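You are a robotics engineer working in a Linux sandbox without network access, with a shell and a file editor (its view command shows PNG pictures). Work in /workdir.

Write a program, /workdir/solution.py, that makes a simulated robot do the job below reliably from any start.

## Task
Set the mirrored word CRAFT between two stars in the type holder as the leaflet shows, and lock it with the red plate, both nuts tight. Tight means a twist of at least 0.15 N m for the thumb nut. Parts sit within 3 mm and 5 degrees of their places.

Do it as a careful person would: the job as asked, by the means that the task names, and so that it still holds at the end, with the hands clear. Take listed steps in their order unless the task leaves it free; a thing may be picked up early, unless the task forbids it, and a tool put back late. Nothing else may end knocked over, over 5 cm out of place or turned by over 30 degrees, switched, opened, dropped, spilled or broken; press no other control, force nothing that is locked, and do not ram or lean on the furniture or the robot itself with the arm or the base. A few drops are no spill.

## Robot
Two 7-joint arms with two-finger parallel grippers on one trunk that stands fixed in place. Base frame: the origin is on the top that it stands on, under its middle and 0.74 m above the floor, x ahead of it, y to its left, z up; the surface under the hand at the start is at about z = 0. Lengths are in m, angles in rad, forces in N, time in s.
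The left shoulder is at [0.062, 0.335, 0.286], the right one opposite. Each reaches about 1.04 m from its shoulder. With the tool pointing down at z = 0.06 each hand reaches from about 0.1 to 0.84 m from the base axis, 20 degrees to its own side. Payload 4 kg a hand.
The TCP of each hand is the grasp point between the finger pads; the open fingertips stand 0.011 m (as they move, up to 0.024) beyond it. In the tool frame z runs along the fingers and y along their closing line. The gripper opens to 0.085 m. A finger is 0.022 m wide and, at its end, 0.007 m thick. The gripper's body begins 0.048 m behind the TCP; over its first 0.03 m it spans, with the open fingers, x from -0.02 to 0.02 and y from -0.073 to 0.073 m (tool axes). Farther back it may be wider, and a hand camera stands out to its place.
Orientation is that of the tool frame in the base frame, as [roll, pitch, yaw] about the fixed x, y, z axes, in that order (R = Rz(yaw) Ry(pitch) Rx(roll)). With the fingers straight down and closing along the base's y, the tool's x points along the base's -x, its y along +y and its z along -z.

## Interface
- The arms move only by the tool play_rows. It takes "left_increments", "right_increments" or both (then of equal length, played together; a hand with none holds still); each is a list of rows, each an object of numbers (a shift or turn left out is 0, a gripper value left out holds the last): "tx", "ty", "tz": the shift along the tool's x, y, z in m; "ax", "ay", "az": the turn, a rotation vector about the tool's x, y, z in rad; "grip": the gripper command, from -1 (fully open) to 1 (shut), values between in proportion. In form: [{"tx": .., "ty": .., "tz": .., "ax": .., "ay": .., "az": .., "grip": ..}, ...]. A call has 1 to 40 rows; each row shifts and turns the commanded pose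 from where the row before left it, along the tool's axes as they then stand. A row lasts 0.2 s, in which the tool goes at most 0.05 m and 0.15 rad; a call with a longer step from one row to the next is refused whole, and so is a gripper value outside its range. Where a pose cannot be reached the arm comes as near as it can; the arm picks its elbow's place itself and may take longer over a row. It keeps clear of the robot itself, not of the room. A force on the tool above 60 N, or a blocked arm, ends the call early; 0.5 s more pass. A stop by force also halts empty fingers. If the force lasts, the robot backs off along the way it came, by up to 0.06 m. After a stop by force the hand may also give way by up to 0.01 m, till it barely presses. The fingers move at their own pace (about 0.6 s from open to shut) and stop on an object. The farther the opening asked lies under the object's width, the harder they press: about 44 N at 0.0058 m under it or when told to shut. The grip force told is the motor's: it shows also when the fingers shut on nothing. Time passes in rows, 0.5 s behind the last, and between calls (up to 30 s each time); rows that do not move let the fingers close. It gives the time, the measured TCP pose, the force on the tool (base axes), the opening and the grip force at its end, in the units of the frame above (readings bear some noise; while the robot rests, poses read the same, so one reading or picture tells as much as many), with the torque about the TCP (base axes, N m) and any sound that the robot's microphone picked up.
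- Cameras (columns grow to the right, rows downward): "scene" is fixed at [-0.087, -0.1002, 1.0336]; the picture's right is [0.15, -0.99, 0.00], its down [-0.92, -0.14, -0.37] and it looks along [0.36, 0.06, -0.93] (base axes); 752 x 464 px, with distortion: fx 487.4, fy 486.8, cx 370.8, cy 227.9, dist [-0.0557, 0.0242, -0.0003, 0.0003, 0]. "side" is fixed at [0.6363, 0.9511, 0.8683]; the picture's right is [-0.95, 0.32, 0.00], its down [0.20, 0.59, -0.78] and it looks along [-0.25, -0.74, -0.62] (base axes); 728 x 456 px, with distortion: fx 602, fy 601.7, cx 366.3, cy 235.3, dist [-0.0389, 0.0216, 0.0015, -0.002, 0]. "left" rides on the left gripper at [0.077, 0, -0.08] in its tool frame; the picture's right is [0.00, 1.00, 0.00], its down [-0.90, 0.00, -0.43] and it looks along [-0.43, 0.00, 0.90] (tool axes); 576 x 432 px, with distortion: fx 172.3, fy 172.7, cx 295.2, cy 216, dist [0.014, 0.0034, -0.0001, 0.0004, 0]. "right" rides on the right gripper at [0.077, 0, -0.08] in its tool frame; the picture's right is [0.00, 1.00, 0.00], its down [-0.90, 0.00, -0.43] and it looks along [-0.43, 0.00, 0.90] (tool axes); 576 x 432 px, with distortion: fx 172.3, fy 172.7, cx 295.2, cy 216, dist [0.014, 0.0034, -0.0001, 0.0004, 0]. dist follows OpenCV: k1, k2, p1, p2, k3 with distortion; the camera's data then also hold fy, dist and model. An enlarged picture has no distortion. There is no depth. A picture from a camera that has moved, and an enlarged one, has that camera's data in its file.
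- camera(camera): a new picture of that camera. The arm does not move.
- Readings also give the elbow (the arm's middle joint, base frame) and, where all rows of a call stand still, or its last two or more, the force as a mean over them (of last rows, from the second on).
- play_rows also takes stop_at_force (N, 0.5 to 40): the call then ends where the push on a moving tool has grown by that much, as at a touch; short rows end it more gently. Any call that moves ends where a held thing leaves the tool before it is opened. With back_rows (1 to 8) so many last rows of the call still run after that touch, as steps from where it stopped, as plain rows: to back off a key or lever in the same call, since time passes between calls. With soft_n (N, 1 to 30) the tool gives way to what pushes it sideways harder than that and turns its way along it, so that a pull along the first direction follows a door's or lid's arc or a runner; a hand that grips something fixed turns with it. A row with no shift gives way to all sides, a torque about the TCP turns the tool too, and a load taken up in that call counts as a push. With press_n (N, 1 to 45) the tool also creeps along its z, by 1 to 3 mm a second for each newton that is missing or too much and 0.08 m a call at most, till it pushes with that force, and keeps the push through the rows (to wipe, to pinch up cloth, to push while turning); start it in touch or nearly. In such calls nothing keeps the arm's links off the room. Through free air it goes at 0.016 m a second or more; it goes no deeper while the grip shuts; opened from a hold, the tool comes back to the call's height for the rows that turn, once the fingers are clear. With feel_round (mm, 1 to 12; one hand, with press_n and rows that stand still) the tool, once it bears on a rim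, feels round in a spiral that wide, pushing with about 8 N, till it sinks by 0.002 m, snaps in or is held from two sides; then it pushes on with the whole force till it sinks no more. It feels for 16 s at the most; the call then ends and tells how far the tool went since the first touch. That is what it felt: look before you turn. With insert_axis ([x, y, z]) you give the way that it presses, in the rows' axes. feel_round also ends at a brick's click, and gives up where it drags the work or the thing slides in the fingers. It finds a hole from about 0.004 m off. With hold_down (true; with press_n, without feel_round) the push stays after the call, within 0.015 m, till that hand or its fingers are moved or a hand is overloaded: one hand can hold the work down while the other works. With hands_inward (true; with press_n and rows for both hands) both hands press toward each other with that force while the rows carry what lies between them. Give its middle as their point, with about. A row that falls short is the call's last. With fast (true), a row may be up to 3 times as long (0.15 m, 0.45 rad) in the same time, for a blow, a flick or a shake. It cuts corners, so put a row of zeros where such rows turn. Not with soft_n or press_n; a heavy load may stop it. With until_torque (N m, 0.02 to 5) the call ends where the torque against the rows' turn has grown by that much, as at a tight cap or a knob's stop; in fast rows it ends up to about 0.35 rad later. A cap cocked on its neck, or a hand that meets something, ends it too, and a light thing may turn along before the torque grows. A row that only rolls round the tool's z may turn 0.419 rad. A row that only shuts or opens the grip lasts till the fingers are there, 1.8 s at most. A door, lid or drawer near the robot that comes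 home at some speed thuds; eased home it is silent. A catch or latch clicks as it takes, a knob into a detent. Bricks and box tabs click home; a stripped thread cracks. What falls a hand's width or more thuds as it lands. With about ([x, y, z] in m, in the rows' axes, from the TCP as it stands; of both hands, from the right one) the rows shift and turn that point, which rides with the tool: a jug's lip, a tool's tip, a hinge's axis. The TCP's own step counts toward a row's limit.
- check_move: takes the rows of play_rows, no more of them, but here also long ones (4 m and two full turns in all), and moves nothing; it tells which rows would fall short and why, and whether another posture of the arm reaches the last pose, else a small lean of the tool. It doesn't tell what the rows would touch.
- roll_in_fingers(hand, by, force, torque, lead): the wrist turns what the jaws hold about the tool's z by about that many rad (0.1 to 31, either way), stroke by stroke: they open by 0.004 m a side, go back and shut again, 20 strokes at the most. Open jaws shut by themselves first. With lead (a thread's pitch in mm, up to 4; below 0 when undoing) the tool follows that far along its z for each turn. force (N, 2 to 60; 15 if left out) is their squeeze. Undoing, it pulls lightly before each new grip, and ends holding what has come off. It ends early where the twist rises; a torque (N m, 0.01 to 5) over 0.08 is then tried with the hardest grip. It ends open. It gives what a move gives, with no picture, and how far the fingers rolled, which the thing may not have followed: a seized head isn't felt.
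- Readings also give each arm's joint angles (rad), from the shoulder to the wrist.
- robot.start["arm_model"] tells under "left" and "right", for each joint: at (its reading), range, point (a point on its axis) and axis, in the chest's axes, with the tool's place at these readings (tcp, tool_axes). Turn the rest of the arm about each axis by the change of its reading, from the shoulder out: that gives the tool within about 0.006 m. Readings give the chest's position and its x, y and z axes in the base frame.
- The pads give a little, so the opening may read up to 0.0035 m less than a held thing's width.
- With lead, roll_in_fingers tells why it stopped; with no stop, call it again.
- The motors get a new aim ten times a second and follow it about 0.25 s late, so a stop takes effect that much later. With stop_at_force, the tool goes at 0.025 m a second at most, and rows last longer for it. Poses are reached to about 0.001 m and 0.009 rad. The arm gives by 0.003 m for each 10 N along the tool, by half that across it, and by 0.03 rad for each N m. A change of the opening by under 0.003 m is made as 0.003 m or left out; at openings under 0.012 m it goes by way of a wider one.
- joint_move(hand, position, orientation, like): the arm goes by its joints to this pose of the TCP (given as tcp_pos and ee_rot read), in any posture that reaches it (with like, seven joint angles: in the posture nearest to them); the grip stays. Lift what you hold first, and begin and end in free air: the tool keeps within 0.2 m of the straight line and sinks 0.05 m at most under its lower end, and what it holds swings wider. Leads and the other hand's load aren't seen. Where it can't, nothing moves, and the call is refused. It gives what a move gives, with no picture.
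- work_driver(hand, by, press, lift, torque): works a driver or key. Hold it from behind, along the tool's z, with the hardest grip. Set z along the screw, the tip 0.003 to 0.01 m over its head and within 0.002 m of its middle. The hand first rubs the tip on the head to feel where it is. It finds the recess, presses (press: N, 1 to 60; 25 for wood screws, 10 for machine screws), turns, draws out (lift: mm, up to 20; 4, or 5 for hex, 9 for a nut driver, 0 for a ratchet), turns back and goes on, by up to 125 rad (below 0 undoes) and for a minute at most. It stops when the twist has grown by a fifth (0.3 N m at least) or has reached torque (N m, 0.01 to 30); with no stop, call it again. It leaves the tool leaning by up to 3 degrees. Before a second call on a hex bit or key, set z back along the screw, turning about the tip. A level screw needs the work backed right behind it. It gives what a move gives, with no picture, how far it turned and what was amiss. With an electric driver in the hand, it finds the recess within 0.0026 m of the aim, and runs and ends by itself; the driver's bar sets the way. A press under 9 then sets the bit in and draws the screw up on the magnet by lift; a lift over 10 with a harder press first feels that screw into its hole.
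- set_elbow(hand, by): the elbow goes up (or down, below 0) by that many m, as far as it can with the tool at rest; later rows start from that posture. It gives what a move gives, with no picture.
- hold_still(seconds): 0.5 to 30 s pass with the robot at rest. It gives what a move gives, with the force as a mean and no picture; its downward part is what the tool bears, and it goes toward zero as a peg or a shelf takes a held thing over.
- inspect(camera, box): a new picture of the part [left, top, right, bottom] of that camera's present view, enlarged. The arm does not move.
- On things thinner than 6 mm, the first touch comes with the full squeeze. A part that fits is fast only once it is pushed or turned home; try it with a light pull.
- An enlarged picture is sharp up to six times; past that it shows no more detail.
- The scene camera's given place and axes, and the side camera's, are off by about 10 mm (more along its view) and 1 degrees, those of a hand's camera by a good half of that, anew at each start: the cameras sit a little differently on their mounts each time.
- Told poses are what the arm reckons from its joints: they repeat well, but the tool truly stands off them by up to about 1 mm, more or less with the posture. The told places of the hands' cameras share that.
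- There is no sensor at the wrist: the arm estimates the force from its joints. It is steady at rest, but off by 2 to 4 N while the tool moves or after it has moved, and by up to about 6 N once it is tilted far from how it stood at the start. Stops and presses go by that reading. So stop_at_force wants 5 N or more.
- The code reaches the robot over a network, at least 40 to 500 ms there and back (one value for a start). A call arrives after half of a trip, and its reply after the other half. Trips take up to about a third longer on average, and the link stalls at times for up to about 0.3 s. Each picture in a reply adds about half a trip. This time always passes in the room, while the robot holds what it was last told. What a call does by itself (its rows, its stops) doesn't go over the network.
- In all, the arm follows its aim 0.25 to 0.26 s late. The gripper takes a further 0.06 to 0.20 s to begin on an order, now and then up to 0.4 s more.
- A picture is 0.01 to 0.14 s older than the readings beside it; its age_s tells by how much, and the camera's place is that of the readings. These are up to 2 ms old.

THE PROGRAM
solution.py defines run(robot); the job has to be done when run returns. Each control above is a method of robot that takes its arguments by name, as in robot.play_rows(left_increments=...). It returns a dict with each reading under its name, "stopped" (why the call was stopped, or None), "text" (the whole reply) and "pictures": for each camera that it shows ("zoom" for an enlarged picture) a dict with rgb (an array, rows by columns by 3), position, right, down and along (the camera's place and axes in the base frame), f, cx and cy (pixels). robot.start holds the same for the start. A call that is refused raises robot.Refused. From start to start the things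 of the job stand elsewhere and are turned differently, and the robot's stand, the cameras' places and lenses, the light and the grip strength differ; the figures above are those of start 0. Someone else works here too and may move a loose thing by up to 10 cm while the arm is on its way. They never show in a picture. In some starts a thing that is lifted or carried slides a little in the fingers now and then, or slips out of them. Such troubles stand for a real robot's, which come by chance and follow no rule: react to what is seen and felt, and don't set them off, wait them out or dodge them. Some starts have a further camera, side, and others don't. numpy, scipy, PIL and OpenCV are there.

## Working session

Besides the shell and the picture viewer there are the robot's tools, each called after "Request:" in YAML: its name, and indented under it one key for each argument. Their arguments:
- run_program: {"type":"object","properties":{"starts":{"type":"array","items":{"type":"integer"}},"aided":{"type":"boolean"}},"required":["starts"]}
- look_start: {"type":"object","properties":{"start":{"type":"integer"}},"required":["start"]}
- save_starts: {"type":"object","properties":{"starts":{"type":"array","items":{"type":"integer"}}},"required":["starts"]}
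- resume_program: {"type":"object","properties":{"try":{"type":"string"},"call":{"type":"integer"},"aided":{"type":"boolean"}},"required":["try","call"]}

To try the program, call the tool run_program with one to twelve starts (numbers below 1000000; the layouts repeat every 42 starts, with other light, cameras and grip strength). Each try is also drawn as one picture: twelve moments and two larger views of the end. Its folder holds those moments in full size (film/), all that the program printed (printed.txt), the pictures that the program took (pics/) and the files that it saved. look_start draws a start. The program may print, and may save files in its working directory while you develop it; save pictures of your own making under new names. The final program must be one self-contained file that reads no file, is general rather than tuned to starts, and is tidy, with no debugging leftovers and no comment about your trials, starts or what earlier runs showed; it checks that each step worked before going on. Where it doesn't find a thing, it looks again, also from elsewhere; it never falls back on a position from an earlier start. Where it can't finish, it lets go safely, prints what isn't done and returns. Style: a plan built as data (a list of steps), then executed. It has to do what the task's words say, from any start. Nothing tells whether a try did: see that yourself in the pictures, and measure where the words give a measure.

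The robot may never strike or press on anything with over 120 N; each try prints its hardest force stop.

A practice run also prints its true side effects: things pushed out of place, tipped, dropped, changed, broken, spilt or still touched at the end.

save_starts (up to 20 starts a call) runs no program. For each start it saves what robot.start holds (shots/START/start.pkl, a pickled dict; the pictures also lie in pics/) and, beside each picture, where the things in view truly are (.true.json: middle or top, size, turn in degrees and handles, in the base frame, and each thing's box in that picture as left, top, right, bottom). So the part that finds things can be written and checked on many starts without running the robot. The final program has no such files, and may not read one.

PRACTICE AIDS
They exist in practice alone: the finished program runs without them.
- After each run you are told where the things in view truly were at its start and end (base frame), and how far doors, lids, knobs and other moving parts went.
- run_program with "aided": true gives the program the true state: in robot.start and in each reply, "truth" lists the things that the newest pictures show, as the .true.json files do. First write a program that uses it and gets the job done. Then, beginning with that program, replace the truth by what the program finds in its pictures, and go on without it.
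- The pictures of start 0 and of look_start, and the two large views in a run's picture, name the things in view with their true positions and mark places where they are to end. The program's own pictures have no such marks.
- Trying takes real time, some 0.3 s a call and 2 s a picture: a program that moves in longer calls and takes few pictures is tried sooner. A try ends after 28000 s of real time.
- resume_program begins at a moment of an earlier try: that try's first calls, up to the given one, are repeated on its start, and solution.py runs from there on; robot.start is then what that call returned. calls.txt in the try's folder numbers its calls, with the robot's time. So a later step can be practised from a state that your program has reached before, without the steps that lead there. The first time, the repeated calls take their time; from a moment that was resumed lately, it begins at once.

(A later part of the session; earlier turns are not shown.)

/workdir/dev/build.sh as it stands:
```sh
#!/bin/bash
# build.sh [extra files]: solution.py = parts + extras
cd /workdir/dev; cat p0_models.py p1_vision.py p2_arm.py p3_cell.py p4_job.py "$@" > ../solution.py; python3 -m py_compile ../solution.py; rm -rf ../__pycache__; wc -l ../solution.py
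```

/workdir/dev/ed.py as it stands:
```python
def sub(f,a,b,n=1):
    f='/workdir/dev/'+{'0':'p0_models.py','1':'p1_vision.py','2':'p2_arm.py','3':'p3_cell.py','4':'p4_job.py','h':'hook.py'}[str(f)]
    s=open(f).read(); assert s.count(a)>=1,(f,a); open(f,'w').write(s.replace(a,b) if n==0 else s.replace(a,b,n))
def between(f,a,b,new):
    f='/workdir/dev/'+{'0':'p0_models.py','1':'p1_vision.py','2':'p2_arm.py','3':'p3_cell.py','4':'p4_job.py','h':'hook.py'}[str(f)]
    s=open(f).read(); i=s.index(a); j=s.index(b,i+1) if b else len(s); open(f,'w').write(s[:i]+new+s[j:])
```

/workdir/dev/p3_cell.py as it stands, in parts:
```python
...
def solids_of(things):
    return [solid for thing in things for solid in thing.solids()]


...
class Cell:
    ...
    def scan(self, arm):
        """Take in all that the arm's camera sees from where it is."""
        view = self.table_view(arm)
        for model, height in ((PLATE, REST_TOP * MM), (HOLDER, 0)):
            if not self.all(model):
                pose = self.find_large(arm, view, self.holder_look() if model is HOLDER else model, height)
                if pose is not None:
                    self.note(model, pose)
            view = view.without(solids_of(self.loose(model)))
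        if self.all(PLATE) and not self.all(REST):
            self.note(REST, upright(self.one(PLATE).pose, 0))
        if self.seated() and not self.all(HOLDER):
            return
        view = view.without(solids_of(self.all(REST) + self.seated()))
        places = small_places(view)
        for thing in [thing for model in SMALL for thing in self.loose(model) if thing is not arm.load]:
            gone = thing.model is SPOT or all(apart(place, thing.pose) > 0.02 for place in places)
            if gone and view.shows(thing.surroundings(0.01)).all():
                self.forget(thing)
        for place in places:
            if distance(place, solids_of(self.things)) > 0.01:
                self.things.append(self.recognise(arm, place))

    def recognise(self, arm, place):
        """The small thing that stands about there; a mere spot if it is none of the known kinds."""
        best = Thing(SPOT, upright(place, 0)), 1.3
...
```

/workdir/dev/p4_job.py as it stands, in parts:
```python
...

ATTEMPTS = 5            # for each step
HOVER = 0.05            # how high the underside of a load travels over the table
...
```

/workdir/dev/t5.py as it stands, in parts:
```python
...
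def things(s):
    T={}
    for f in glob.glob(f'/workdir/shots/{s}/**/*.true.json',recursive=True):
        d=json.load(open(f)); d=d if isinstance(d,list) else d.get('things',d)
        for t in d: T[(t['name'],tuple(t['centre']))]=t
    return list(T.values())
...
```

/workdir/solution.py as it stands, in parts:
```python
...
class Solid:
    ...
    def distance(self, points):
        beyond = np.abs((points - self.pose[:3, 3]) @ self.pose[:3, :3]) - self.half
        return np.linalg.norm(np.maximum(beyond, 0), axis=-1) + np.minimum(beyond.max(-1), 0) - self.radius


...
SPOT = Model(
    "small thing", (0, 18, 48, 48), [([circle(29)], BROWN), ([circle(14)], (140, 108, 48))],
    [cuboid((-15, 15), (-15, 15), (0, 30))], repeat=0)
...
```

```bash
cd /workdir/dev && python3 - <<'E'
from ed import *
sub(3,'''            if distance(place, solids_of(self.things)) > 0.01:
                self.things.append(self.recognise(arm, place))
''','''            if distance(place, solids_of(self.things)) > 0.01:
                thing = self.recognise(arm, place)
                if distance(thing.pose, solids_of(self.things)) > (0.03 if thing.model is SPOT else 0.004):
                    self.things.append(thing)
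''')
sub(4,'ATTEMPTS = 5 ','ATTEMPTS = 6 ')
E
./build.sh hook.py; cp ../solution.py bak/solution_029.py
```

```text
1687 ../solution.py
```

Request:
run_program:
  starts: [9,96,97,98,99,101,102,103,105,106,107,108]

```text
start 9: the program ran to its end; ended at 784 s after 528 calls; force stops 0; side effects: none; picture: runs/029_start9/film.png
truly, at the start (base frame, m): type holder middle [0.33, -0.194, 0.019], turned -96.0 degrees; star type block middle [0.29, 0.027, 0.014], turned -65.0 degrees; letter t type block middle [0.568, 0.269, 0.014], turned 107.0 degrees; letter f type block middle [0.15, 0.142, 0.014], turned 7.0 degrees; letter a type block middle [0.348, 0.052, 0.014], turned 19.0 degrees; letter r type block middle [0.213, 0.082, 0.014], turned -133.0 degrees; letter c type block middle [0.247, -0.094, 0.014], turned -102.0 degrees; star type block middle [0.259, 0.176, 0.014], turned -75.0 degrees; keeper plate middle [0.457, -0.269, 0.015], turned -85.0 degrees; thumb nut middle [0.236, -0.256, 0.006], turned 14.0 degrees; thumb nut middle [0.194, -0.34, 0.006], turned -66.0 degrees; leaflet middle [0.635, 0.002, 0.133], turned -97.0 degrees; letter l type block middle [0.39, 0.17, 0.014], turned -87.0 degrees; letter k type block middle [0.32, 0.11, 0.014], turned -93.0 degrees; plate rest middle [0.457, -0.269, 0.006], turned -85.0 degrees
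truly, at the end (base frame, m): type holder middle [0.331, -0.195, 0.019], turned -96.0 degrees; star type block middle [0.344, -0.077, 0.026], turned -96.0 degrees; letter t type block middle [0.342, -0.094, 0.026], turned -96.0 degrees; letter f type block middle [0.34, -0.112, 0.026], turned -96.0 degrees; letter a type block middle [0.338, -0.131, 0.026], turned -96.0 degrees; letter r type block middle [0.335, -0.152, 0.026], turned -96.0 degrees; letter c type block middle [0.334, -0.171, 0.026], turned -96.0 degrees; star type block middle [0.332, -0.189, 0.026], turned -96.0 degrees; keeper plate middle [0.337, -0.134, 0.023], turned -97.0 degrees; thumb nut middle [0.349, -0.033, 0.032], turned -97.0 degrees; thumb nut middle [0.326, -0.235, 0.032], turned 180.0 degrees; plate rest middle [0.457, -0.269, 0.006], turned -85.0 degrees
Done: find the leaflet
Done: find the parts
Done: set block 1, *
Setback in 'set block 2, T': the fingers did not close on the T
Done: set block 2, T
Done: set block 3, F
Done: set block 4, A
Done: set block 5, R
Done: set block 6, C
Done: set block 7, *
Done: lay the plate on
Done: put a nut on the stud at the free end
Done: tighten the nut at the free end
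Done: put a nut on the stud at the handle
Done: tighten the nut at the handle
Done: take the hands away
real time 904, sim 784, calls 528, pictures 119

start 96: the program ran to its end; ended at 862 s after 493 calls; force stops 0; side effects: none; picture: runs/029_start96/film.png
truly, at the start (base frame, m): type holder middle [0.463, -0.01, 0.019], turned -180.0 degrees; star type block middle [0.518, -0.135, 0.014], turned -152.0 degrees; letter t type block middle [0.697, -0.062, 0.014], turned 87.0 degrees; letter f type block middle [0.494, 0.132, 0.014], turned 122.0 degrees; letter a type block middle [0.646, 0.18, 0.014], turned -169.0 degrees; letter r type block middle [0.618, -0.147, 0.014], turned 20.0 degrees; letter c type block middle [0.586, 0.177, 0.014], turned 116.0 degrees; star type block middle [0.643, -0.073, 0.014], turned 165.0 degrees; keeper plate middle [0.246, -0.143, 0.015], turned 179.0 degrees; thumb nut middle [0.295, 0.112, 0.006], turned -151.0 degrees; thumb nut middle [0.247, 0.048, 0.006], turned -67.0 degrees; leaflet middle [0.473, -0.354, 0.133], turned -180.0 degrees; plate rest middle [0.246, -0.143, 0.006], turned 179.0 degrees; letter k type block middle [0.71, -0.02, 0.014], turned 177.0 degrees; letter l type block middle [0.77, -0.09, 0.014], turned -177.0 degrees
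truly, at the end (base frame, m): type holder middle [0.462, -0.011, 0.019], turned -180.0 degrees; star type block middle [0.58, -0.01, 0.026], turned -180.0 degrees; letter t type block middle [0.563, -0.01, 0.026], turned -180.0 degrees; letter f type block middle [0.546, -0.01, 0.026], turned -180.0 degrees; letter a type block middle [0.526, -0.01, 0.026], turned -180.0 degrees; letter r type block middle [0.505, -0.01, 0.026], turned -180.0 degrees; letter c type block middle [0.486, -0.01, 0.026], turned -180.0 degrees; star type block middle [0.467, -0.01, 0.026], turned -180.0 degrees; keeper plate middle [0.523, -0.011, 0.023], turned -180.0 degrees; thumb nut middle [0.625, -0.01, 0.032], turned 144.0 degrees; thumb nut middle [0.421, -0.011, 0.032], turned -166.0 degrees; leaflet middle [0.473, -0.354, 0.133], turned -180.0 degrees; plate rest middle [0.246, -0.143, 0.006], turned 180.0 degrees
Done: find the leaflet
Done: find the parts
Done: set block 1, *
Done: set block 2, T
Done: set block 3, F
Done: set block 4, A
Done: set block 5, R
Done: set block 6, C
Done: set block 7, *
Done: lay the plate on
Done: put a nut on the stud at the free end
Done: tighten the nut at the free end
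Done: put a nut on the stud at the handle
Done: tighten the nut at the handle
Done: take the hands away
real time 961, sim 862, calls 493, pictures 115

start 97: the program ran to its end; ended at 895 s after 588 calls; force stops 0; side effects: none; picture: runs/029_start97/film.png
truly, at the start (base frame, m): type holder middle [0.311, 0.017, 0.019], turned -15.0 degrees; star type block middle [0.357, 0.216, 0.014], turned 143.0 degrees; letter t type block middle [0.352, 0.151, 0.014], turned -81.0 degrees; letter f type block middle [0.234, 0.35, 0.014], turned 71.0 degrees; letter a type block middle [0.374, 0.454, 0.014], turned -148.0 degrees; letter r type block middle [0.132, 0.24, 0.014], turned -40.0 degrees; letter c type block middle [0.205, 0.216, 0.014], turned -18.0 degrees; star type block middle [0.103, 0.17, 0.014], turned 52.0 degrees; keeper plate middle [0.416, -0.232, 0.015], turned -101.0 degrees; thumb nut middle [0.271, -0.163, 0.006], turned 86.0 degrees; thumb nut middle [0.124, -0.221, 0.006], turned -31.0 degrees; letter l type block middle [0.34, 0.27, 0.014], turned -87.0 degrees; letter k type block middle [0.27, 0.21, 0.014], turned -93.0 degrees; plate rest middle [0.416, -0.232, 0.006], turned -101.0 degrees; leaflet middle [0.62, 0.109, 0.133], turned -93.0 degrees
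truly, at the end (base frame, m): type holder middle [0.312, 0.018, 0.019], turned -14.0 degrees; star type block middle [0.198, 0.047, 0.026], turned -14.0 degrees; letter t type block middle [0.214, 0.042, 0.026], turned -14.0 degrees; letter f type block middle [0.231, 0.039, 0.026], turned -14.0 degrees; letter a type block middle [0.25, 0.033, 0.026], turned -14.0 degrees; letter r type block middle [0.27, 0.029, 0.026], turned -14.0 degrees; letter c type block middle [0.289, 0.024, 0.026], turned -14.0 degrees; star type block middle [0.307, 0.019, 0.026], turned -14.0 degrees; keeper plate middle [0.253, 0.033, 0.023], turned -14.0 degrees; thumb nut middle [0.154, 0.058, 0.032], turned 26.0 degrees; thumb nut middle [0.351, 0.008, 0.032], turned -65.0 degrees; letter l type block middle [0.34, 0.27, 0.014], turned -87.0 degrees; letter k type block middle [0.27, 0.21, 0.014], turned -93.0 degrees; eraser middle [0.67, -0.5, 0.006], turned -104.0 degrees; washi tape middle [0.685, -0.65, 0.008], turned -79.0 degrees; plate rest middle [0.416, -0.232, 0.006], turned -101.0 degrees
Done: find the leaflet
Done: find the parts
Done: set block 1, *
Done: set block 2, T
Done: set block 3, F
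Done: set block 4, A
Done: set block 5, R
Done: set block 6, C
Done: set block 7, *
Done: lay the plate on
Done: put a nut on the stud at the free end
Done: tighten the nut at the free end
Done: put a nut on the stud at the handle
Done: tighten the nut at the handle
Done: take the hands away
real time 1067, sim 895, calls 588, pictures 141

start 98: the program ran to its end; ended at 952 s after 630 calls; force stops 0; side effects: none; picture: runs/029_start98/film.png
truly, at the start (base frame, m): type holder middle [0.303, 0.032, 0.019], turned -87.0 degrees; star type block middle [0.535, 0.335, 0.014], turned 111.0 degrees; letter t type block middle [0.279, 0.417, 0.014], turned 130.0 degrees; letter f type block middle [0.232, 0.17, 0.014], turned 35.0 degrees; letter a type block middle [0.455, 0.308, 0.014], turned 151.0 degrees; letter r type block middle [0.179, 0.155, 0.014], turned -152.0 degrees; letter c type block middle [0.199, 0.333, 0.014], turned 111.0 degrees; star type block middle [0.394, 0.172, 0.014], turned -121.0 degrees; keeper plate middle [0.421, -0.099, 0.015], turned -88.0 degrees; thumb nut middle [0.134, -0.02, 0.006], turned -61.0 degrees; thumb nut middle [0.272, -0.182, 0.006], turned -75.0 degrees; plate rest middle [0.421, -0.099, 0.006], turned -88.0 degrees; letter l type block middle [0.39, 0.37, 0.014], turned -87.0 degrees; leaflet middle [0.637, 0.049, 0.133], turned -100.0 degrees; letter k type block middle [0.32, 0.31, 0.014], turned -93.0 degrees
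truly, at the end (base frame, m): type holder middle [0.303, 0.033, 0.019], turned -86.0 degrees; star type block middle [0.302, 0.038, 0.026], turned -86.0 degrees; letter t type block middle [0.296, 0.133, 0.026], turned -86.0 degrees; letter f type block middle [0.298, 0.116, 0.026], turned -86.0 degrees; letter a type block middle [0.299, 0.097, 0.026], turned -86.0 degrees; letter r type block middle [0.3, 0.076, 0.026], turned -86.0 degrees; letter c type block middle [0.301, 0.056, 0.026], turned -86.0 degrees; star type block middle [0.295, 0.15, 0.026], turned -86.0 degrees; keeper plate middle [0.299, 0.094, 0.023], turned -87.0 degrees; thumb nut middle [0.305, -0.008, 0.032], turned -44.0 degrees; thumb nut middle [0.292, 0.195, 0.032], turned -77.0 degrees; letter l type block middle [0.39, 0.37, 0.014], turned -87.0 degrees; letter k type block middle [0.32, 0.31, 0.014], turned -93.0 degrees
Done: find the leaflet
Done: find the parts
Done: set block 1, *
Done: set block 2, T
Setback in 'set block 3, F': the F slipped out of the fingers
Done: set block 3, F
Done: set block 4, A
Done: set block 5, R
Done: set block 6, C
Setback in 'set block 7, *': the * slipped out of the fingers
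Done: set block 7, *
Setback in 'lay the plate on': the plate slipped out of the fingers
Done: lay the plate on
Done: put a nut on the stud at the free end
Done: tighten the nut at the free end
Done: put a nut on the stud at the handle
Done: tighten the nut at the handle
Done: take the hands away
real time 1092, sim 952, calls 630, pictures 140

start 99: the program ran to its end; ended at 1006 s after 521 calls; force stops 0; side effects: none; picture: runs/029_start99/film.png
truly, at the start (base frame, m): type holder middle [0.412, -0.018, 0.019], turned -178.0 degrees; star type block middle [0.553, -0.096, 0.014], turned 58.0 degrees; letter t type block middle [0.407, -0.125, 0.014], turned 12.0 degrees; letter f type block middle [0.719, -0.161, 0.014], turned -144.0 degrees; letter a type block middle [0.604, 0.116, 0.014], turned 76.0 degrees; letter r type block middle [0.548, -0.185, 0.014], turned -158.0 degrees; letter c type block middle [0.415, 0.094, 0.014], turned 104.0 degrees; star type block middle [0.637, -0.113, 0.014], turned 120.0 degrees; keeper plate middle [0.27, -0.183, 0.015], turned 179.0 degrees; thumb nut middle [0.361, 0.084, 0.006], turned 114.0 degrees; thumb nut middle [0.305, 0.178, 0.006], turned -141.0 degrees; leaflet middle [0.523, -0.369, 0.133], turned 170.0 degrees; plate rest middle [0.27, -0.183, 0.006], turned 179.0 degrees
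truly, at the end (base frame, m): type holder middle [0.411, -0.018, 0.019], turned -178.0 degrees; star type block middle [0.416, -0.018, 0.026], turned -178.0 degrees; letter t type block middle [0.512, -0.015, 0.026], turned -178.0 degrees; letter f type block middle [0.494, -0.015, 0.026], turned -178.0 degrees; letter a type block middle [0.475, -0.016, 0.026], turned -178.0 degrees; letter r type block middle [0.454, -0.017, 0.026], turned -178.0 degrees; letter c type block middle [0.434, -0.018, 0.026], turned -178.0 degrees; star type block middle [0.529, -0.014, 0.026], turned -178.0 degrees; keeper plate middle [0.472, -0.016, 0.023], turned -178.0 degrees; thumb nut middle [0.574, -0.013, 0.032], turned -46.0 degrees; thumb nut middle [0.37, -0.02, 0.032], turned 147.0 degrees; leaflet middle [0.523, -0.369, 0.133], turned 170.0 degrees; plate rest middle [0.27, -0.183, 0.006], turned 179.0 degrees
Done: find the leaflet
Done: find the parts
Done: set block 1, *
Done: set block 2, T
Done: set block 3, F
Done: set block 4, A
Done: set block 5, R
Done: set block 6, C
Done: set block 7, *
Done: lay the plate on
Done: put a nut on the stud at the free end
Done: tighten the nut at the free end
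Done: put a nut on the stud at the handle
Done: tighten the nut at the handle
Done: take the hands away
real time 1088, sim 1006, calls 521, pictures 120

start 101: the program ran to its end; ended at 742 s after 504 calls; force stops 0; side effects: none; picture: runs/029_start101/film.png
truly, at the start (base frame, m): type holder middle [0.466, 0.027, 0.019], turned 97.0 degrees; star type block middle [0.696, -0.172, 0.014], turned -37.0 degrees; letter t type block middle [0.623, 0.104, 0.014], turned 97.0 degrees; letter f type block middle [0.643, -0.181, 0.014], turned -71.0 degrees; letter a type block middle [0.601, 0.025, 0.014], turned -135.0 degrees; letter r type block middle [0.581, -0.089, 0.014], turned 132.0 degrees; letter c type block middle [0.821, -0.038, 0.014], turned -136.0 degrees; star type block middle [0.725, 0.212, 0.014], turned 76.0 degrees; keeper plate middle [0.223, -0.068, 0.015], turned -179.0 degrees; thumb nut middle [0.27, 0.035, 0.006], turned 160.0 degrees; thumb nut middle [0.335, 0.016, 0.006], turned 53.0 degrees; leaflet middle [0.626, -0.349, 0.133], turned 173.0 degrees; plate rest middle [0.223, -0.068, 0.006], turned -179.0 degrees; letter k type block middle [0.71, -0.02, 0.014], turned 177.0 degrees
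truly, at the end (base frame, m): type holder middle [0.466, 0.027, 0.019], turned 97.0 degrees; star type block middle [0.481, -0.09, 0.026], turned 97.0 degrees; letter t type block middle [0.478, -0.073, 0.026], turned 97.0 degrees; letter f type block middle [0.476, -0.056, 0.026], turned 97.0 degrees; letter a type block middle [0.474, -0.037, 0.026], turned 97.0 degrees; letter r type block middle [0.472, -0.016, 0.026], turned 97.0 degrees; letter c type block middle [0.469, 0.004, 0.026], turned 97.0 degrees; star type block middle [0.467, 0.022, 0.026], turned 97.0 degrees; keeper plate middle [0.473, -0.034, 0.023], turned -82.0 degrees; thumb nut middle [0.46, 0.068, 0.032], turned -121.0 degrees; thumb nut middle [0.486, -0.135, 0.032], turned 133.0 degrees; plate rest middle [0.223, -0.068, 0.006], turned -179.0 degrees; leaflet middle [0.626, -0.349, 0.133], turned 173.0 degrees; letter k type block middle [0.71, -0.02, 0.014], turned 177.0 degrees
Done: find the leaflet
Done: find the parts
Done: set block 1, *
Done: set block 2, T
Done: set block 3, F
Done: set block 4, A
Done: set block 5, R
Done: set block 6, C
Done: set block 7, *
Done: lay the plate on
Done: put a nut on the stud at the free end
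Done: tighten the nut at the free end
Done: put a nut on the stud at the handle
Done: tighten the nut at the handle
Done: take the hands away
real time 880, sim 742, calls 504, pictures 117

start 102: the program ran to its end; ended at 1000 s after 543 calls; force stops 0; side effects: none; picture: runs/029_start102/film.png
truly, at the start (base frame, m): type holder middle [0.279, 0.011, 0.019], turned -99.0 degrees; star type block middle [0.462, 0.221, 0.014], turned -59.0 degrees; letter t type block middle [0.458, 0.279, 0.014], turned 80.0 degrees; letter f type block middle [0.323, 0.365, 0.014], turned 146.0 degrees; letter a type block middle [0.418, 0.076, 0.014], turned 108.0 degrees; letter r type block middle [0.16, 0.029, 0.014], turned -74.0 degrees; letter c type block middle [0.135, 0.256, 0.014], turned -159.0 degrees; star type block middle [0.201, 0.334, 0.014], turned -38.0 degrees; keeper plate middle [0.415, -0.2, 0.015], turned -104.0 degrees; thumb nut middle [0.094, -0.084, 0.006], turned -77.0 degrees; thumb nut middle [0.242, -0.208, 0.006], turned -60.0 degrees; leaflet middle [0.634, 0.224, 0.133], turned -84.0 degrees; plate rest middle [0.415, -0.2, 0.006], turned -104.0 degrees; letter l type block middle [0.34, 0.32, 0.014], turned -87.0 degrees; letter k type block middle [0.27, 0.26, 0.014], turned -93.0 degrees
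truly, at the end (base frame, m): type holder middle [0.279, 0.012, 0.019], turned -99.0 degrees; star type block middle [0.299, 0.128, 0.026], turned -99.0 degrees; letter t type block middle [0.295, 0.112, 0.026], turned -99.0 degrees; letter f type block middle [0.293, 0.094, 0.026], turned -99.0 degrees; letter a type block middle [0.29, 0.075, 0.026], turned -99.0 degrees; letter r type block middle [0.286, 0.054, 0.026], turned -99.0 degrees; letter c type block middle [0.283, 0.035, 0.026], turned -99.0 degrees; star type block middle [0.28, 0.016, 0.026], turned -100.0 degrees; keeper plate middle [0.289, 0.073, 0.023], turned -100.0 degrees; thumb nut middle [0.272, -0.029, 0.032], turned 177.0 degrees; thumb nut middle [0.306, 0.173, 0.032], turned 133.0 degrees; letter l type block middle [0.34, 0.32, 0.014], turned -87.0 degrees; letter k type block middle [0.27, 0.26, 0.014], turned -93.0 degrees; washi tape middle [0.685, -0.6, 0.008], turned -79.0 degrees
Done: find the leaflet
Setback in 'find the parts': block A is no longer where it was
Done: find the parts
Done: set block 1, *
Done: set block 2, T
Done: set block 3, F
Done: set block 4, A
Done: set block 5, R
Done: set block 6, C
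Done: set block 7, *
Done: lay the plate on
Done: put a nut on the stud at the free end
Done: tighten the nut at the free end
Done: put a nut on the stud at the handle
Done: tighten the nut at the handle
Done: take the hands away
real time 1059, sim 1000, calls 543, pictures 120

start 103: the program ran to its end; ended at 761 s after 536 calls; force stops 0; side effects: none; picture: runs/029_start103/film.png
truly, at the start (base frame, m): type holder middle [0.451, -0.043, 0.019], turned 178.0 degrees; star type block middle [0.703, -0.082, 0.014], turned 161.0 degrees; letter t type block middle [0.764, -0.159, 0.014], turned -18.0 degrees; letter f type block middle [0.751, -0.233, 0.014], turned 113.0 degrees; letter a type block middle [0.472, -0.109, 0.014], turned -104.0 degrees; letter r type block middle [0.426, 0.057, 0.014], turned 30.0 degrees; letter c type block middle [0.747, 0.159, 0.014], turned -138.0 degrees; star type block middle [0.867, 0.146, 0.014], turned 95.0 degrees; keeper plate middle [0.39, -0.219, 0.015], turned 178.0 degrees; thumb nut middle [0.443, 0.105, 0.006], turned 90.0 degrees; thumb nut middle [0.32, 0.183, 0.006], turned -153.0 degrees; plate rest middle [0.39, -0.219, 0.006], turned 178.0 degrees; leaflet middle [0.518, -0.407, 0.133], turned 180.0 degrees; letter k type block middle [0.71, -0.02, 0.014], turned 177.0 degrees
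truly, at the end (base frame, m): type holder middle [0.451, -0.043, 0.019], turned 178.0 degrees; star type block middle [0.569, -0.048, 0.026], turned 178.0 degrees; letter t type block middle [0.552, -0.047, 0.026], turned 178.0 degrees; letter f type block middle [0.535, -0.046, 0.026], turned 178.0 degrees; letter a type block middle [0.515, -0.046, 0.026], turned 178.0 degrees; letter r type block middle [0.494, -0.045, 0.026], turned 178.0 degrees; letter c type block middle [0.474, -0.044, 0.026], turned 178.0 degrees; star type block middle [0.456, -0.044, 0.026], turned 178.0 degrees; keeper plate middle [0.513, -0.046, 0.023], turned 178.0 degrees; thumb nut middle [0.614, -0.05, 0.032], turned -73.0 degrees; thumb nut middle [0.41, -0.042, 0.032], turned 138.0 degrees; leaflet middle [0.518, -0.407, 0.133], turned 180.0 degrees; plate rest middle [0.39, -0.219, 0.006], turned 178.0 degrees
Done: find the leaflet
Done: find the parts
Done: set block 1, *
Done: set block 2, T
Done: set block 3, F
Done: set block 4, A
Done: set block 5, R
Done: set block 6, C
Done: set block 7, *
Done: lay the plate on
Done: put a nut on the stud at the free end
Done: tighten the nut at the free end
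Done: put a nut on the stud at the handle
Done: tighten the nut at the handle
Done: take the hands away
real time 933, sim 761, calls 536, pictures 123

start 105: the program ran to its end; ended at 901 s after 496 calls; force stops 0; side effects: none; picture: runs/029_start105/film.png
truly, at the start (base frame, m): type holder middle [0.33, -0.147, 0.019], turned -97.0 degrees; star type block middle [0.122, -0.107, 0.014], turned -135.0 degrees; letter t type block middle [0.428, 0.215, 0.014], turned 47.0 degrees; letter f type block middle [0.214, 0.187, 0.014], turned 139.0 degrees; letter a type block middle [0.11, 0.087, 0.014], turned -49.0 degrees; letter r type block middle [0.529, -0.261, 0.014], turned -139.0 degrees; letter c type block middle [0.452, -0.084, 0.014], turned -105.0 degrees; star type block middle [0.454, 0.055, 0.014], turned -133.0 degrees; keeper plate middle [0.436, -0.293, 0.015], turned -86.0 degrees; thumb nut middle [0.34, -0.371, 0.006], turned -147.0 degrees; thumb nut middle [0.185, -0.308, 0.006], turned -82.0 degrees; leaflet middle [0.67, 0.036, 0.133], turned -89.0 degrees; plate rest middle [0.436, -0.293, 0.006], turned -86.0 degrees; letter l type block middle [0.39, 0.17, 0.014], turned -87.0 degrees; letter k type block middle [0.32, 0.11, 0.014], turned -93.0 degrees; eraser middle [0.72, -0.6, 0.006], turned -104.0 degrees
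truly, at the end (base frame, m): type holder middle [0.33, -0.147, 0.019], turned -97.0 degrees; star type block middle [0.346, -0.03, 0.026], turned -97.0 degrees; letter t type block middle [0.343, -0.047, 0.026], turned -98.0 degrees; letter f type block middle [0.251, 0.133, 0.009], turned 40.0 degrees; letter a type block middle [0.11, 0.087, 0.014], turned -49.0 degrees; letter r type block middle [0.529, -0.261, 0.014], turned -139.0 degrees; letter c type block middle [0.452, -0.084, 0.014], turned -105.0 degrees; star type block middle [0.411, 0.104, 0.014], turned -135.0 degrees; keeper plate middle [0.436, -0.293, 0.015], turned -86.0 degrees; thumb nut middle [0.34, -0.371, 0.006], turned -147.0 degrees; thumb nut middle [0.185, -0.308, 0.006], turned -82.0 degrees; plate rest middle [0.436, -0.293, 0.006], turned -86.0 degrees
Done: find the leaflet
Setback in 'find the parts': block * is no longer where it was
Done: find the parts
Done: set block 1, *
Done: set block 2, T
Setback in 'set block 3, F': the F slipped out of the fingers
Setback in 'set block 3, F': not everything that is needed can be found
Setback in 'set block 3, F': not everything that is needed can be found
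Setback in 'set block 3, F': not everything that is needed can be found
Setback in 'set block 3, F': not everything that is needed can be found
Setback in 'set block 3, F': not everything that is needed can be found
Done: take the hands away
Not done: set block 3, F; set block 4, A; set block 5, R; set block 6, C; set block 7, *; lay the plate on; put a nut on the stud at the free end; tighten the nut at the free end; put a nut on the stud at the handle; tighten the nut at the handle
real time 910, sim 900, calls 496, pictures 179

start 106: the program ran to its end; ended at 1025 s after 594 calls; force stops 0; side effects: none; picture: runs/029_start106/film.png
truly, at the start (base frame, m): type holder middle [0.335, -0.102, 0.019], turned -86.0 degrees; star type block middle [0.36, 0.396, 0.014], turned 97.0 degrees; letter t type block middle [0.483, 0.275, 0.014], turned 15.0 degrees; letter f type block middle [0.478, 0.196, 0.014], turned -8.0 degrees; letter a type block middle [0.25, -0.01, 0.014], turned 168.0 degrees; letter r type block middle [0.292, 0.291, 0.014], turned -133.0 degrees; letter c type block middle [0.39, 0.167, 0.014], turned 165.0 degrees; star type block middle [0.462, 0.097, 0.014], turned -26.0 degrees; keeper plate middle [0.47, -0.183, 0.015], turned -57.0 degrees; thumb nut middle [0.262, -0.084, 0.006], turned -141.0 degrees; thumb nut middle [0.221, -0.199, 0.006], turned -69.0 degrees; plate rest middle [0.47, -0.183, 0.006], turned -57.0 degrees; letter l type block middle [0.39, 0.27, 0.014], turned -87.0 degrees; letter k type block middle [0.32, 0.21, 0.014], turned -93.0 degrees; leaflet middle [0.669, 0.068, 0.133], turned -88.0 degrees; eraser middle [0.72, -0.5, 0.006], turned -104.0 degrees
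truly, at the end (base frame, m): type holder middle [0.335, -0.102, 0.019], turned -86.0 degrees; star type block middle [0.36, 0.396, 0.014], turned 97.0 degrees; letter t type block middle [0.328, -0.001, 0.026], turned -86.0 degrees; letter f type block middle [0.329, -0.019, 0.026], turned -86.0 degrees; letter a type block middle [0.33, -0.038, 0.026], turned -86.0 degrees; letter r type block middle [0.334, 0.236, 0.014], turned -96.0 degrees; letter c type block middle [0.39, 0.167, 0.014], turned 165.0 degrees; star type block middle [0.327, 0.016, 0.026], turned -86.0 degrees; keeper plate middle [0.47, -0.183, 0.015], turned -57.0 degrees; thumb nut middle [0.262, -0.084, 0.006], turned -141.0 degrees; thumb nut middle [0.221, -0.199, 0.006], turned -69.0 degrees; letter l type block middle [0.39, 0.27, 0.014], turned -87.0 degrees; letter k type block middle [0.32, 0.209, 0.014], turned -94.0 degrees
Done: find the leaflet
Done: find the parts
Done: set block 1, *
Done: set block 2, T
Done: set block 3, F
Done: set block 4, A
Setback in 'set block 5, R': the R slipped out of the fingers
Setback in 'set block 5, R': the R cannot be got hold of
Setback in 'set block 5, R': the R cannot be got hold of
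Setback in 'set block 5, R': the R cannot be got hold of
Setback in 'set block 5, R': the R cannot be got hold of
Setback in 'set block 5, R': the R cannot be got hold of
Done: take the hands away
Not done: set block 5, R; set block 6, C; set block 7, *; lay the plate on; put a nut on the stud at the free end; tighten the nut at the free end; put a nut on the stud at the handle; tighten the nut at the handle
real time 967, sim 1025, calls 594, pictures 169

start 107: the program ran to its end; ended at 719 s after 508 calls; force stops 0; side effects: none; picture: runs/029_start107/film.png
truly, at the start (base frame, m): type holder middle [0.391, -0.031, 0.019], turned -179.0 degrees; star type block middle [0.637, -0.142, 0.014], turned -107.0 degrees; letter t type block middle [0.495, 0.1, 0.014], turned -165.0 degrees; letter f type block middle [0.695, 0.242, 0.014], turned 103.0 degrees; letter a type block middle [0.631, -0.054, 0.014], turned 33.0 degrees; letter r type block middle [0.632, 0.175, 0.014], turned 176.0 degrees; letter c type block middle [0.812, 0.089, 0.014], turned -174.0 degrees; star type block middle [0.542, 0.207, 0.014], turned 169.0 degrees; keeper plate middle [0.242, -0.146, 0.015], turned -179.0 degrees; thumb nut middle [0.345, 0.177, 0.006], turned 94.0 degrees; thumb nut middle [0.227, 0.03, 0.006], turned 171.0 degrees; leaflet middle [0.462, -0.355, 0.133], turned -174.0 degrees; plate rest middle [0.242, -0.146, 0.006], turned -179.0 degrees; letter k type block middle [0.71, -0.02, 0.014], turned 177.0 degrees; letter l type block middle [0.77, -0.09, 0.014], turned -177.0 degrees
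truly, at the end (base frame, m): type holder middle [0.391, -0.031, 0.019], turned -179.0 degrees; star type block middle [0.508, -0.029, 0.026], turned -179.0 degrees; letter t type block middle [0.491, -0.029, 0.026], turned -179.0 degrees; letter f type block middle [0.474, -0.03, 0.026], turned -179.0 degrees; letter a type block middle [0.454, -0.03, 0.026], turned -179.0 degrees; letter r type block middle [0.433, -0.03, 0.026], turned -179.0 degrees; letter c type block middle [0.414, -0.03, 0.026], turned -179.0 degrees; star type block middle [0.395, -0.031, 0.026], turned -179.0 degrees; keeper plate middle [0.452, -0.03, 0.023], turned -179.0 degrees; thumb nut middle [0.554, -0.028, 0.032], turned 23.0 degrees; thumb nut middle [0.35, -0.032, 0.032], turned 104.0 degrees; leaflet middle [0.462, -0.355, 0.133], turned -174.0 degrees; plate rest middle [0.242, -0.146, 0.006], turned -179.0 degrees
Done: find the leaflet
Done: find the parts
Done: set block 1, *
Done: set block 2, T
Done: set block 3, F
Done: set block 4, A
Done: set block 5, R
Done: set block 6, C
Done: set block 7, *
Done: lay the plate on
Done: put a nut on the stud at the free end
Done: tighten the nut at the free end
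Done: put a nut on the stud at the handle
Done: tighten the nut at the handle
Done: take the hands away
real time 886, sim 719, calls 508, pictures 118

start 108: the program ran to its end; ended at 789 s after 472 calls; force stops 0; side effects: none; picture: runs/029_start108/film.png
truly, at the start (base frame, m): type holder middle [0.273, -0.055, 0.019], turned -86.0 degrees; star type block middle [0.32, 0.189, 0.014], turned -115.0 degrees; letter t type block middle [0.36, 0.036, 0.014], turned -168.0 degrees; letter f type block middle [0.393, 0.251, 0.014], turned 51.0 degrees; letter a type block middle [0.207, 0.268, 0.014], turned -71.0 degrees; letter r type block middle [0.482, 0.426, 0.014], turned -43.0 degrees; letter c type block middle [0.176, 0.04, 0.014], turned -13.0 degrees; star type block middle [0.15, 0.137, 0.014], turned 156.0 degrees; keeper plate middle [0.39, -0.204, 0.015], turned -88.0 degrees; thumb nut middle [0.134, -0.089, 0.006], turned -82.0 degrees; thumb nut middle [0.188, -0.188, 0.006], turned 158.0 degrees; leaflet middle [0.585, 0.142, 0.133], turned -98.0 degrees; letter l type block middle [0.34, 0.32, 0.014], turned -87.0 degrees; plate rest middle [0.39, -0.204, 0.006], turned -88.0 degrees; letter k type block middle [0.27, 0.26, 0.014], turned -93.0 degrees
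truly, at the end (base frame, m): type holder middle [0.273, -0.055, 0.019], turned -86.0 degrees; star type block middle [0.32, 0.189, 0.014], turned -115.0 degrees; letter t type block middle [0.266, 0.046, 0.026], turned -86.0 degrees; letter f type block middle [0.267, 0.028, 0.026], turned -86.0 degrees; letter a type block middle [0.274, 0.086, 0.034], turned -69.0 degrees; letter r type block middle [0.482, 0.426, 0.014], turned -43.0 degrees; letter c type block middle [0.176, 0.04, 0.014], turned -13.0 degrees; star type block middle [0.265, 0.063, 0.026], turned -86.0 degrees; keeper plate middle [0.39, -0.204, 0.015], turned -88.0 degrees; thumb nut middle [0.134, -0.089, 0.006], turned -82.0 degrees; thumb nut middle [0.188, -0.188, 0.006], turned 158.0 degrees; letter l type block middle [0.34, 0.32, 0.014], turned -87.0 degrees; letter k type block middle [0.27, 0.26, 0.014], turned -93.0 degrees; washi tape middle [0.685, -0.6, 0.008], turned -79.0 degrees
Done: find the leaflet
Done: find the parts
Done: set block 1, *
Done: set block 2, T
Done: set block 3, F
Setback in 'set block 4, A': the A slipped out of the fingers
Setback in 'set block 4, A': not everything that is needed can be found
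Setback in 'set block 4, A': not everything that is needed can be found
Setback in 'set block 4, A': not everything that is needed can be found
Setback in 'set block 4, A': not everything that is needed can be found
Setback in 'set block 4, A': not everything that is needed can be found
Done: take the hands away
Not done: set block 4, A; set block 5, R; set block 6, C; set block 7, *; lay the plate on; put a nut on the stud at the free end; tighten the nut at the free end; put a nut on the stud at the handle; tighten the nut at the handle
real time 781, sim 789, calls 472, pictures 135
```

```bash
cd /workdir/dev && for s in 98 105 106 108; do echo == $s; grep -n -B7 -A3 "slipped" ../runs/029_start$s/dbg.txt | grep -v -E "fit sup|supports|search|spots|find_leaflet" | cut -c1-230; done; echo; grep -B8 -A3 "did not close" ../runs/029_start9/dbg.txt | cut -c1-200
```

```text
== 98
209-[168  57 240.3] travel right (234.7 172.7 85.9|-145.4) err [-0.03 -0.41 0.13|3.6 2.0 -1.0] j [ 0.99  0.81 -0.43  1.48  0.39  0.94  2.21] 
211-[169  58 240.3] recognise F (231.8 170.6 0.0|34.8) 
212-[170  58 242.7] straight False (234.6 172.6 59.9|-145.2) err [0.20 0.64 0.13|-0.4 2.0 -1.0] F [-0.3, 0.8, -0.1] 
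213-[171  58 244.5] straight False (234.6 172.6 35.9|-145.2) err [-0.00 -0.47 0.93|1.6 2.0 -1.0] F [0.1, 0.9, 0.1] 
214-[172  58 245.7] grip 0.0 -> 21.9 
215-[173  58 247.6] STOP stopped in row 6 (right hand): the held thing left the tool; the commanded pose is now the measured one
216:[173  58 247.6] >> Setback in 'set block 3, F': the F slipped out of the fingers
217-[174  58 248.6] grip 42.0 -> 42.0 
218-[175  58 249.6] grip 12.0 -> 12.0 
219-[177  58 251.1] travel right (234.6 172.6 220.0|-145.2) err [0.28 -0.05 -0.10|-0.4 2.0 0.0] j [ 0.96  0.65 -0.51  1.3   0.31  1.27  2.28] 
--
393-[312  94 414.9] recognise * (535.1 335.0 0.0|110.4) 
394-[313  94 417.8] straight False (533.7 338.7 59.9|110.4) err [-0.72 0.21 -0.37|-1.6 4.0 0.6] F [-1.0, -1.7, 1.4] 
395-[314  94 419.8] straight False (533.7 338.7 35.9|110.4) err [-0.59 0.15 -0.07|-1.6 5.0 -1.4] F [0.8, -0.3, 1.7] 
396-[315  94 421.0] grip 0.0 -> 21.9 
397-[316  94 422.8] straight False (533.8 338.4 86.0|110.5) err [-0.40 -0.07 -0.51|0.6 -3.2 1.0] F [-1.3, -0.5, -1.0] 
398-[318  94 427.7] STOP stopped in row 22 (left hand): the held thing left the tool; the commanded pose is now the measured one
399-[318  94 427.7] SOUND heard: thud
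400:[318  94 427.7] >> Setback in 'set block 7, *': the * slipped out of the fingers
401-[319  94 428.7] grip 12.0 -> 12.0 
402-[320  94 429.7] grip 45.9 -> 45.9 
403-[322  94 431.0] travel left (363.0 159.2 220.0|-37.4) err [0.02 0.36 -0.90|1.6 4.0 -2.0] j [ 0.86  0.2   0.41  1.95 -0.09  1.    0.24] 
--
456-[359 107 474.4] straight False (420.4 -98.7 58.9|92.2) err [-0.24 0.16 -0.36|4.0 -1.0 -2.2] F [-0.1, 0.9, 0.3] 
457-[360 107 477.1] straight False (420.5 -98.7 34.9|92.2) err [0.38 0.23 -0.36|0.8 -1.0 -2.2] F [0.5, 1.4, 1.1] 
458-[361 107 478.6] grip 0.0 -> 44.1 
459-[362 107 480.4] STOP stopped in row 6 (right hand): the held thing left the tool; the commanded pose is now the measured one
460-[362 107 480.4] straight True (420.4 -98.4 84.9|92.2) err [0.18 0.18 -0.22|-2.6 0.1 -1.7] F [0.4, 0.8, -0.7] 
461:[364 107 483.8] >> Setback in 'lay the plate on': the plate slipped out of the fingers
462-[365 107 485.6] grip 24.0 -> 24.0 
463-[366 107 486.6] grip 12.0 -> 12.0 
464-[368 107 487.9] travel right (234.3 88.6 220.0|93.7) err [-0.50 -0.03 -0.50|-3.6 4.0 1.0] j [ 1.29  0.41  0.17  1.62 -0.07  1.1   0.53] 
== 105
188-[147  56 235.8] recognise F (215.3 186.6 0.0|138.6) 
189-[148  56 238.6] straight False (212.6 188.9 59.9|-41.4) err [-0.28 0.36 -0.07|-3.6 -2.0 -3.9] F [1.4, 0.8, 1.7] 
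190-[149  56 240.9] straight False (212.6 188.9 35.9|-41.4) err [-0.41 0.21 -0.37|-3.6 -2.0 -3.9] F [-0.2, 2.4, 0.5] 
191-[150  56 242.3] grip 0.0 -> 22.1 
192-[151  56 244.4] straight False (212.5 189.0 86.1|-41.5) err [-0.45 0.28 -0.68|0.2 -1.0 4.4] F [0.8, 2.0, -1.8] 
193-[153  56 246.3] STOP stopped in row 4 (right hand): the held thing left the tool; the commanded pose is now the measured one
194:[153  56 246.3] >> Setback in 'set block 3, F': the F slipped out of the fingers
195-[154  56 247.6] grip 46.3 -> 46.5 
196-[155  56 248.8] grip 12.0 -> 11.9 
197-[157  56 250.8] travel right (261.2 127.3 220.0|-16.4) err [0.38 -0.11 -0.30|5.6 -2.0 0.0] j [ 1.28  0.52  0.2   1.45 -0.11  1.18 -1.35] 
== 106
250-[197  69 252.9] recognise R (291.4 291.7 0.0|-132.8) 
251-[198  69 255.1] straight False (290.0 290.3 59.9|47.2) err [-0.10 -0.73 -0.87|1.6 4.0 0.5] F [-0.9, 0.3, -2.4] 
252-[199  69 257.1] straight False (290.0 290.3 35.9|47.2) err [-0.08 -1.15 0.33|1.6 2.0 -0.5] F [0.3, -2.6, -1.0] 
253-[200  69 258.2] grip 0.0 -> 22.0 
254-[201  69 260.0] straight False (289.5 290.6 85.9|47.3) err [0.41 -0.31 0.41|0.8 0.4 -0.2] F [-1.2, -0.4, -4.9] 
255-[203  69 261.6] STOP stopped in row 5 (right hand): the held thing left the tool; the commanded pose is now the measured one
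256:[203  69 261.6] >> Setback in 'set block 5, R': the R slipped out of the fingers
257-[204  69 262.8] grip 46.4 -> 46.4 
258-[205  69 263.9] grip 12.0 -> 12.0 
259-[207  69 265.9] travel right (328.2 196.3 220.0|58.2) err [0.06 -0.28 0.50|0.6 0.0 0.0] j [ 0.94  0.77 -0.36  1.04  0.26  1.37 -0.24] 
== 108
219-[175  62 249.1] recognise A (207.2 268.0 0.0|-70.7) 
220-[176  62 251.5] straight False (207.5 267.1 59.9|109.3) err [-0.49 0.01 0.43|0.4 -4.0 3.2] F [-1.6, -1.3, -0.4] 
221-[177  62 253.4] straight False (207.5 267.1 35.9|109.3) err [-0.10 -0.49 0.53|0.4 -4.0 3.2] F [-1.7, -1.0, 0.0] 
222-[178  62 254.4] grip 0.0 -> 21.9 
223-[179  62 256.4] straight False (207.3 267.0 85.8|109.2) err [-0.13 -0.06 -0.32|-1.2 -2.0 1.5] F [-2.9, -1.4, -0.5] 
224-[181  62 259.4] STOP stopped in row 12 (right hand): the held thing left the tool; the commanded pose is now the measured one
225:[181  62 259.4] >> Setback in 'set block 4, A': the A slipped out of the fingers
226-[182  62 260.4] grip 12.0 -> 11.9 
227-[184  62 262.0] travel right (274.8 42.6 220.0|98.5) err [-0.63 -0.50 0.20|-3.6 4.0 -0.0] j [ 0.42  0.55 -0.96  1.68  0.48  1.17  0.22] 

[ 95  39 137.4] grip 36.0 -> 35.7 
[ 97  39 141.3] travel left (568.3 271.0 85.9|106.5) err [0.82 0.40 -0.77|0.4 2.0 3.7] j [ 0.63  0.87  0.91  1.6  -0.76  1.06 -1.36] 
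[ 98  40 141.3]   supports [0.88, 0.5]
[ 98  40 141.3] recognise T (568.4 268.5 0.0|106.5) 
[ 99  40 144.3] straight False (567.6 271.4 59.9|106.5) err [-0.72 0.15 -1.17|0.4 2.0 4.5] F [-0.2, 2.0, 0.0] 
[100  40 145.1] straight False (567.6 271.4 59.9|106.5) err [-0.50 0.11 0.03|0.6 2.0 -4.5] F [-0.3, 1.9, 0.1] 
[101  40 147.0] straight False (567.6 271.4 35.9|106.5) err [-0.45 -0.08 0.53|1.6 2.0 -4.5] F [0.0, 0.3, 0.9] 
[102  40 148.2] grip 0.0 -> 0.0 
[102  40 148.2] >> Setback in 'set block 2, T': the fingers did not close on the T
[103  40 149.2] grip 12.0 -> 11.9 
[104  40 150.8] straight False (567.8 270.8 85.0|106.8) err [0.47 -0.23 -0.20|0.0 0.0 0.0] F [-0.3, 0.7, -1.7] 
[105  40 152.2] grip 45.9 -> 45.8 
```

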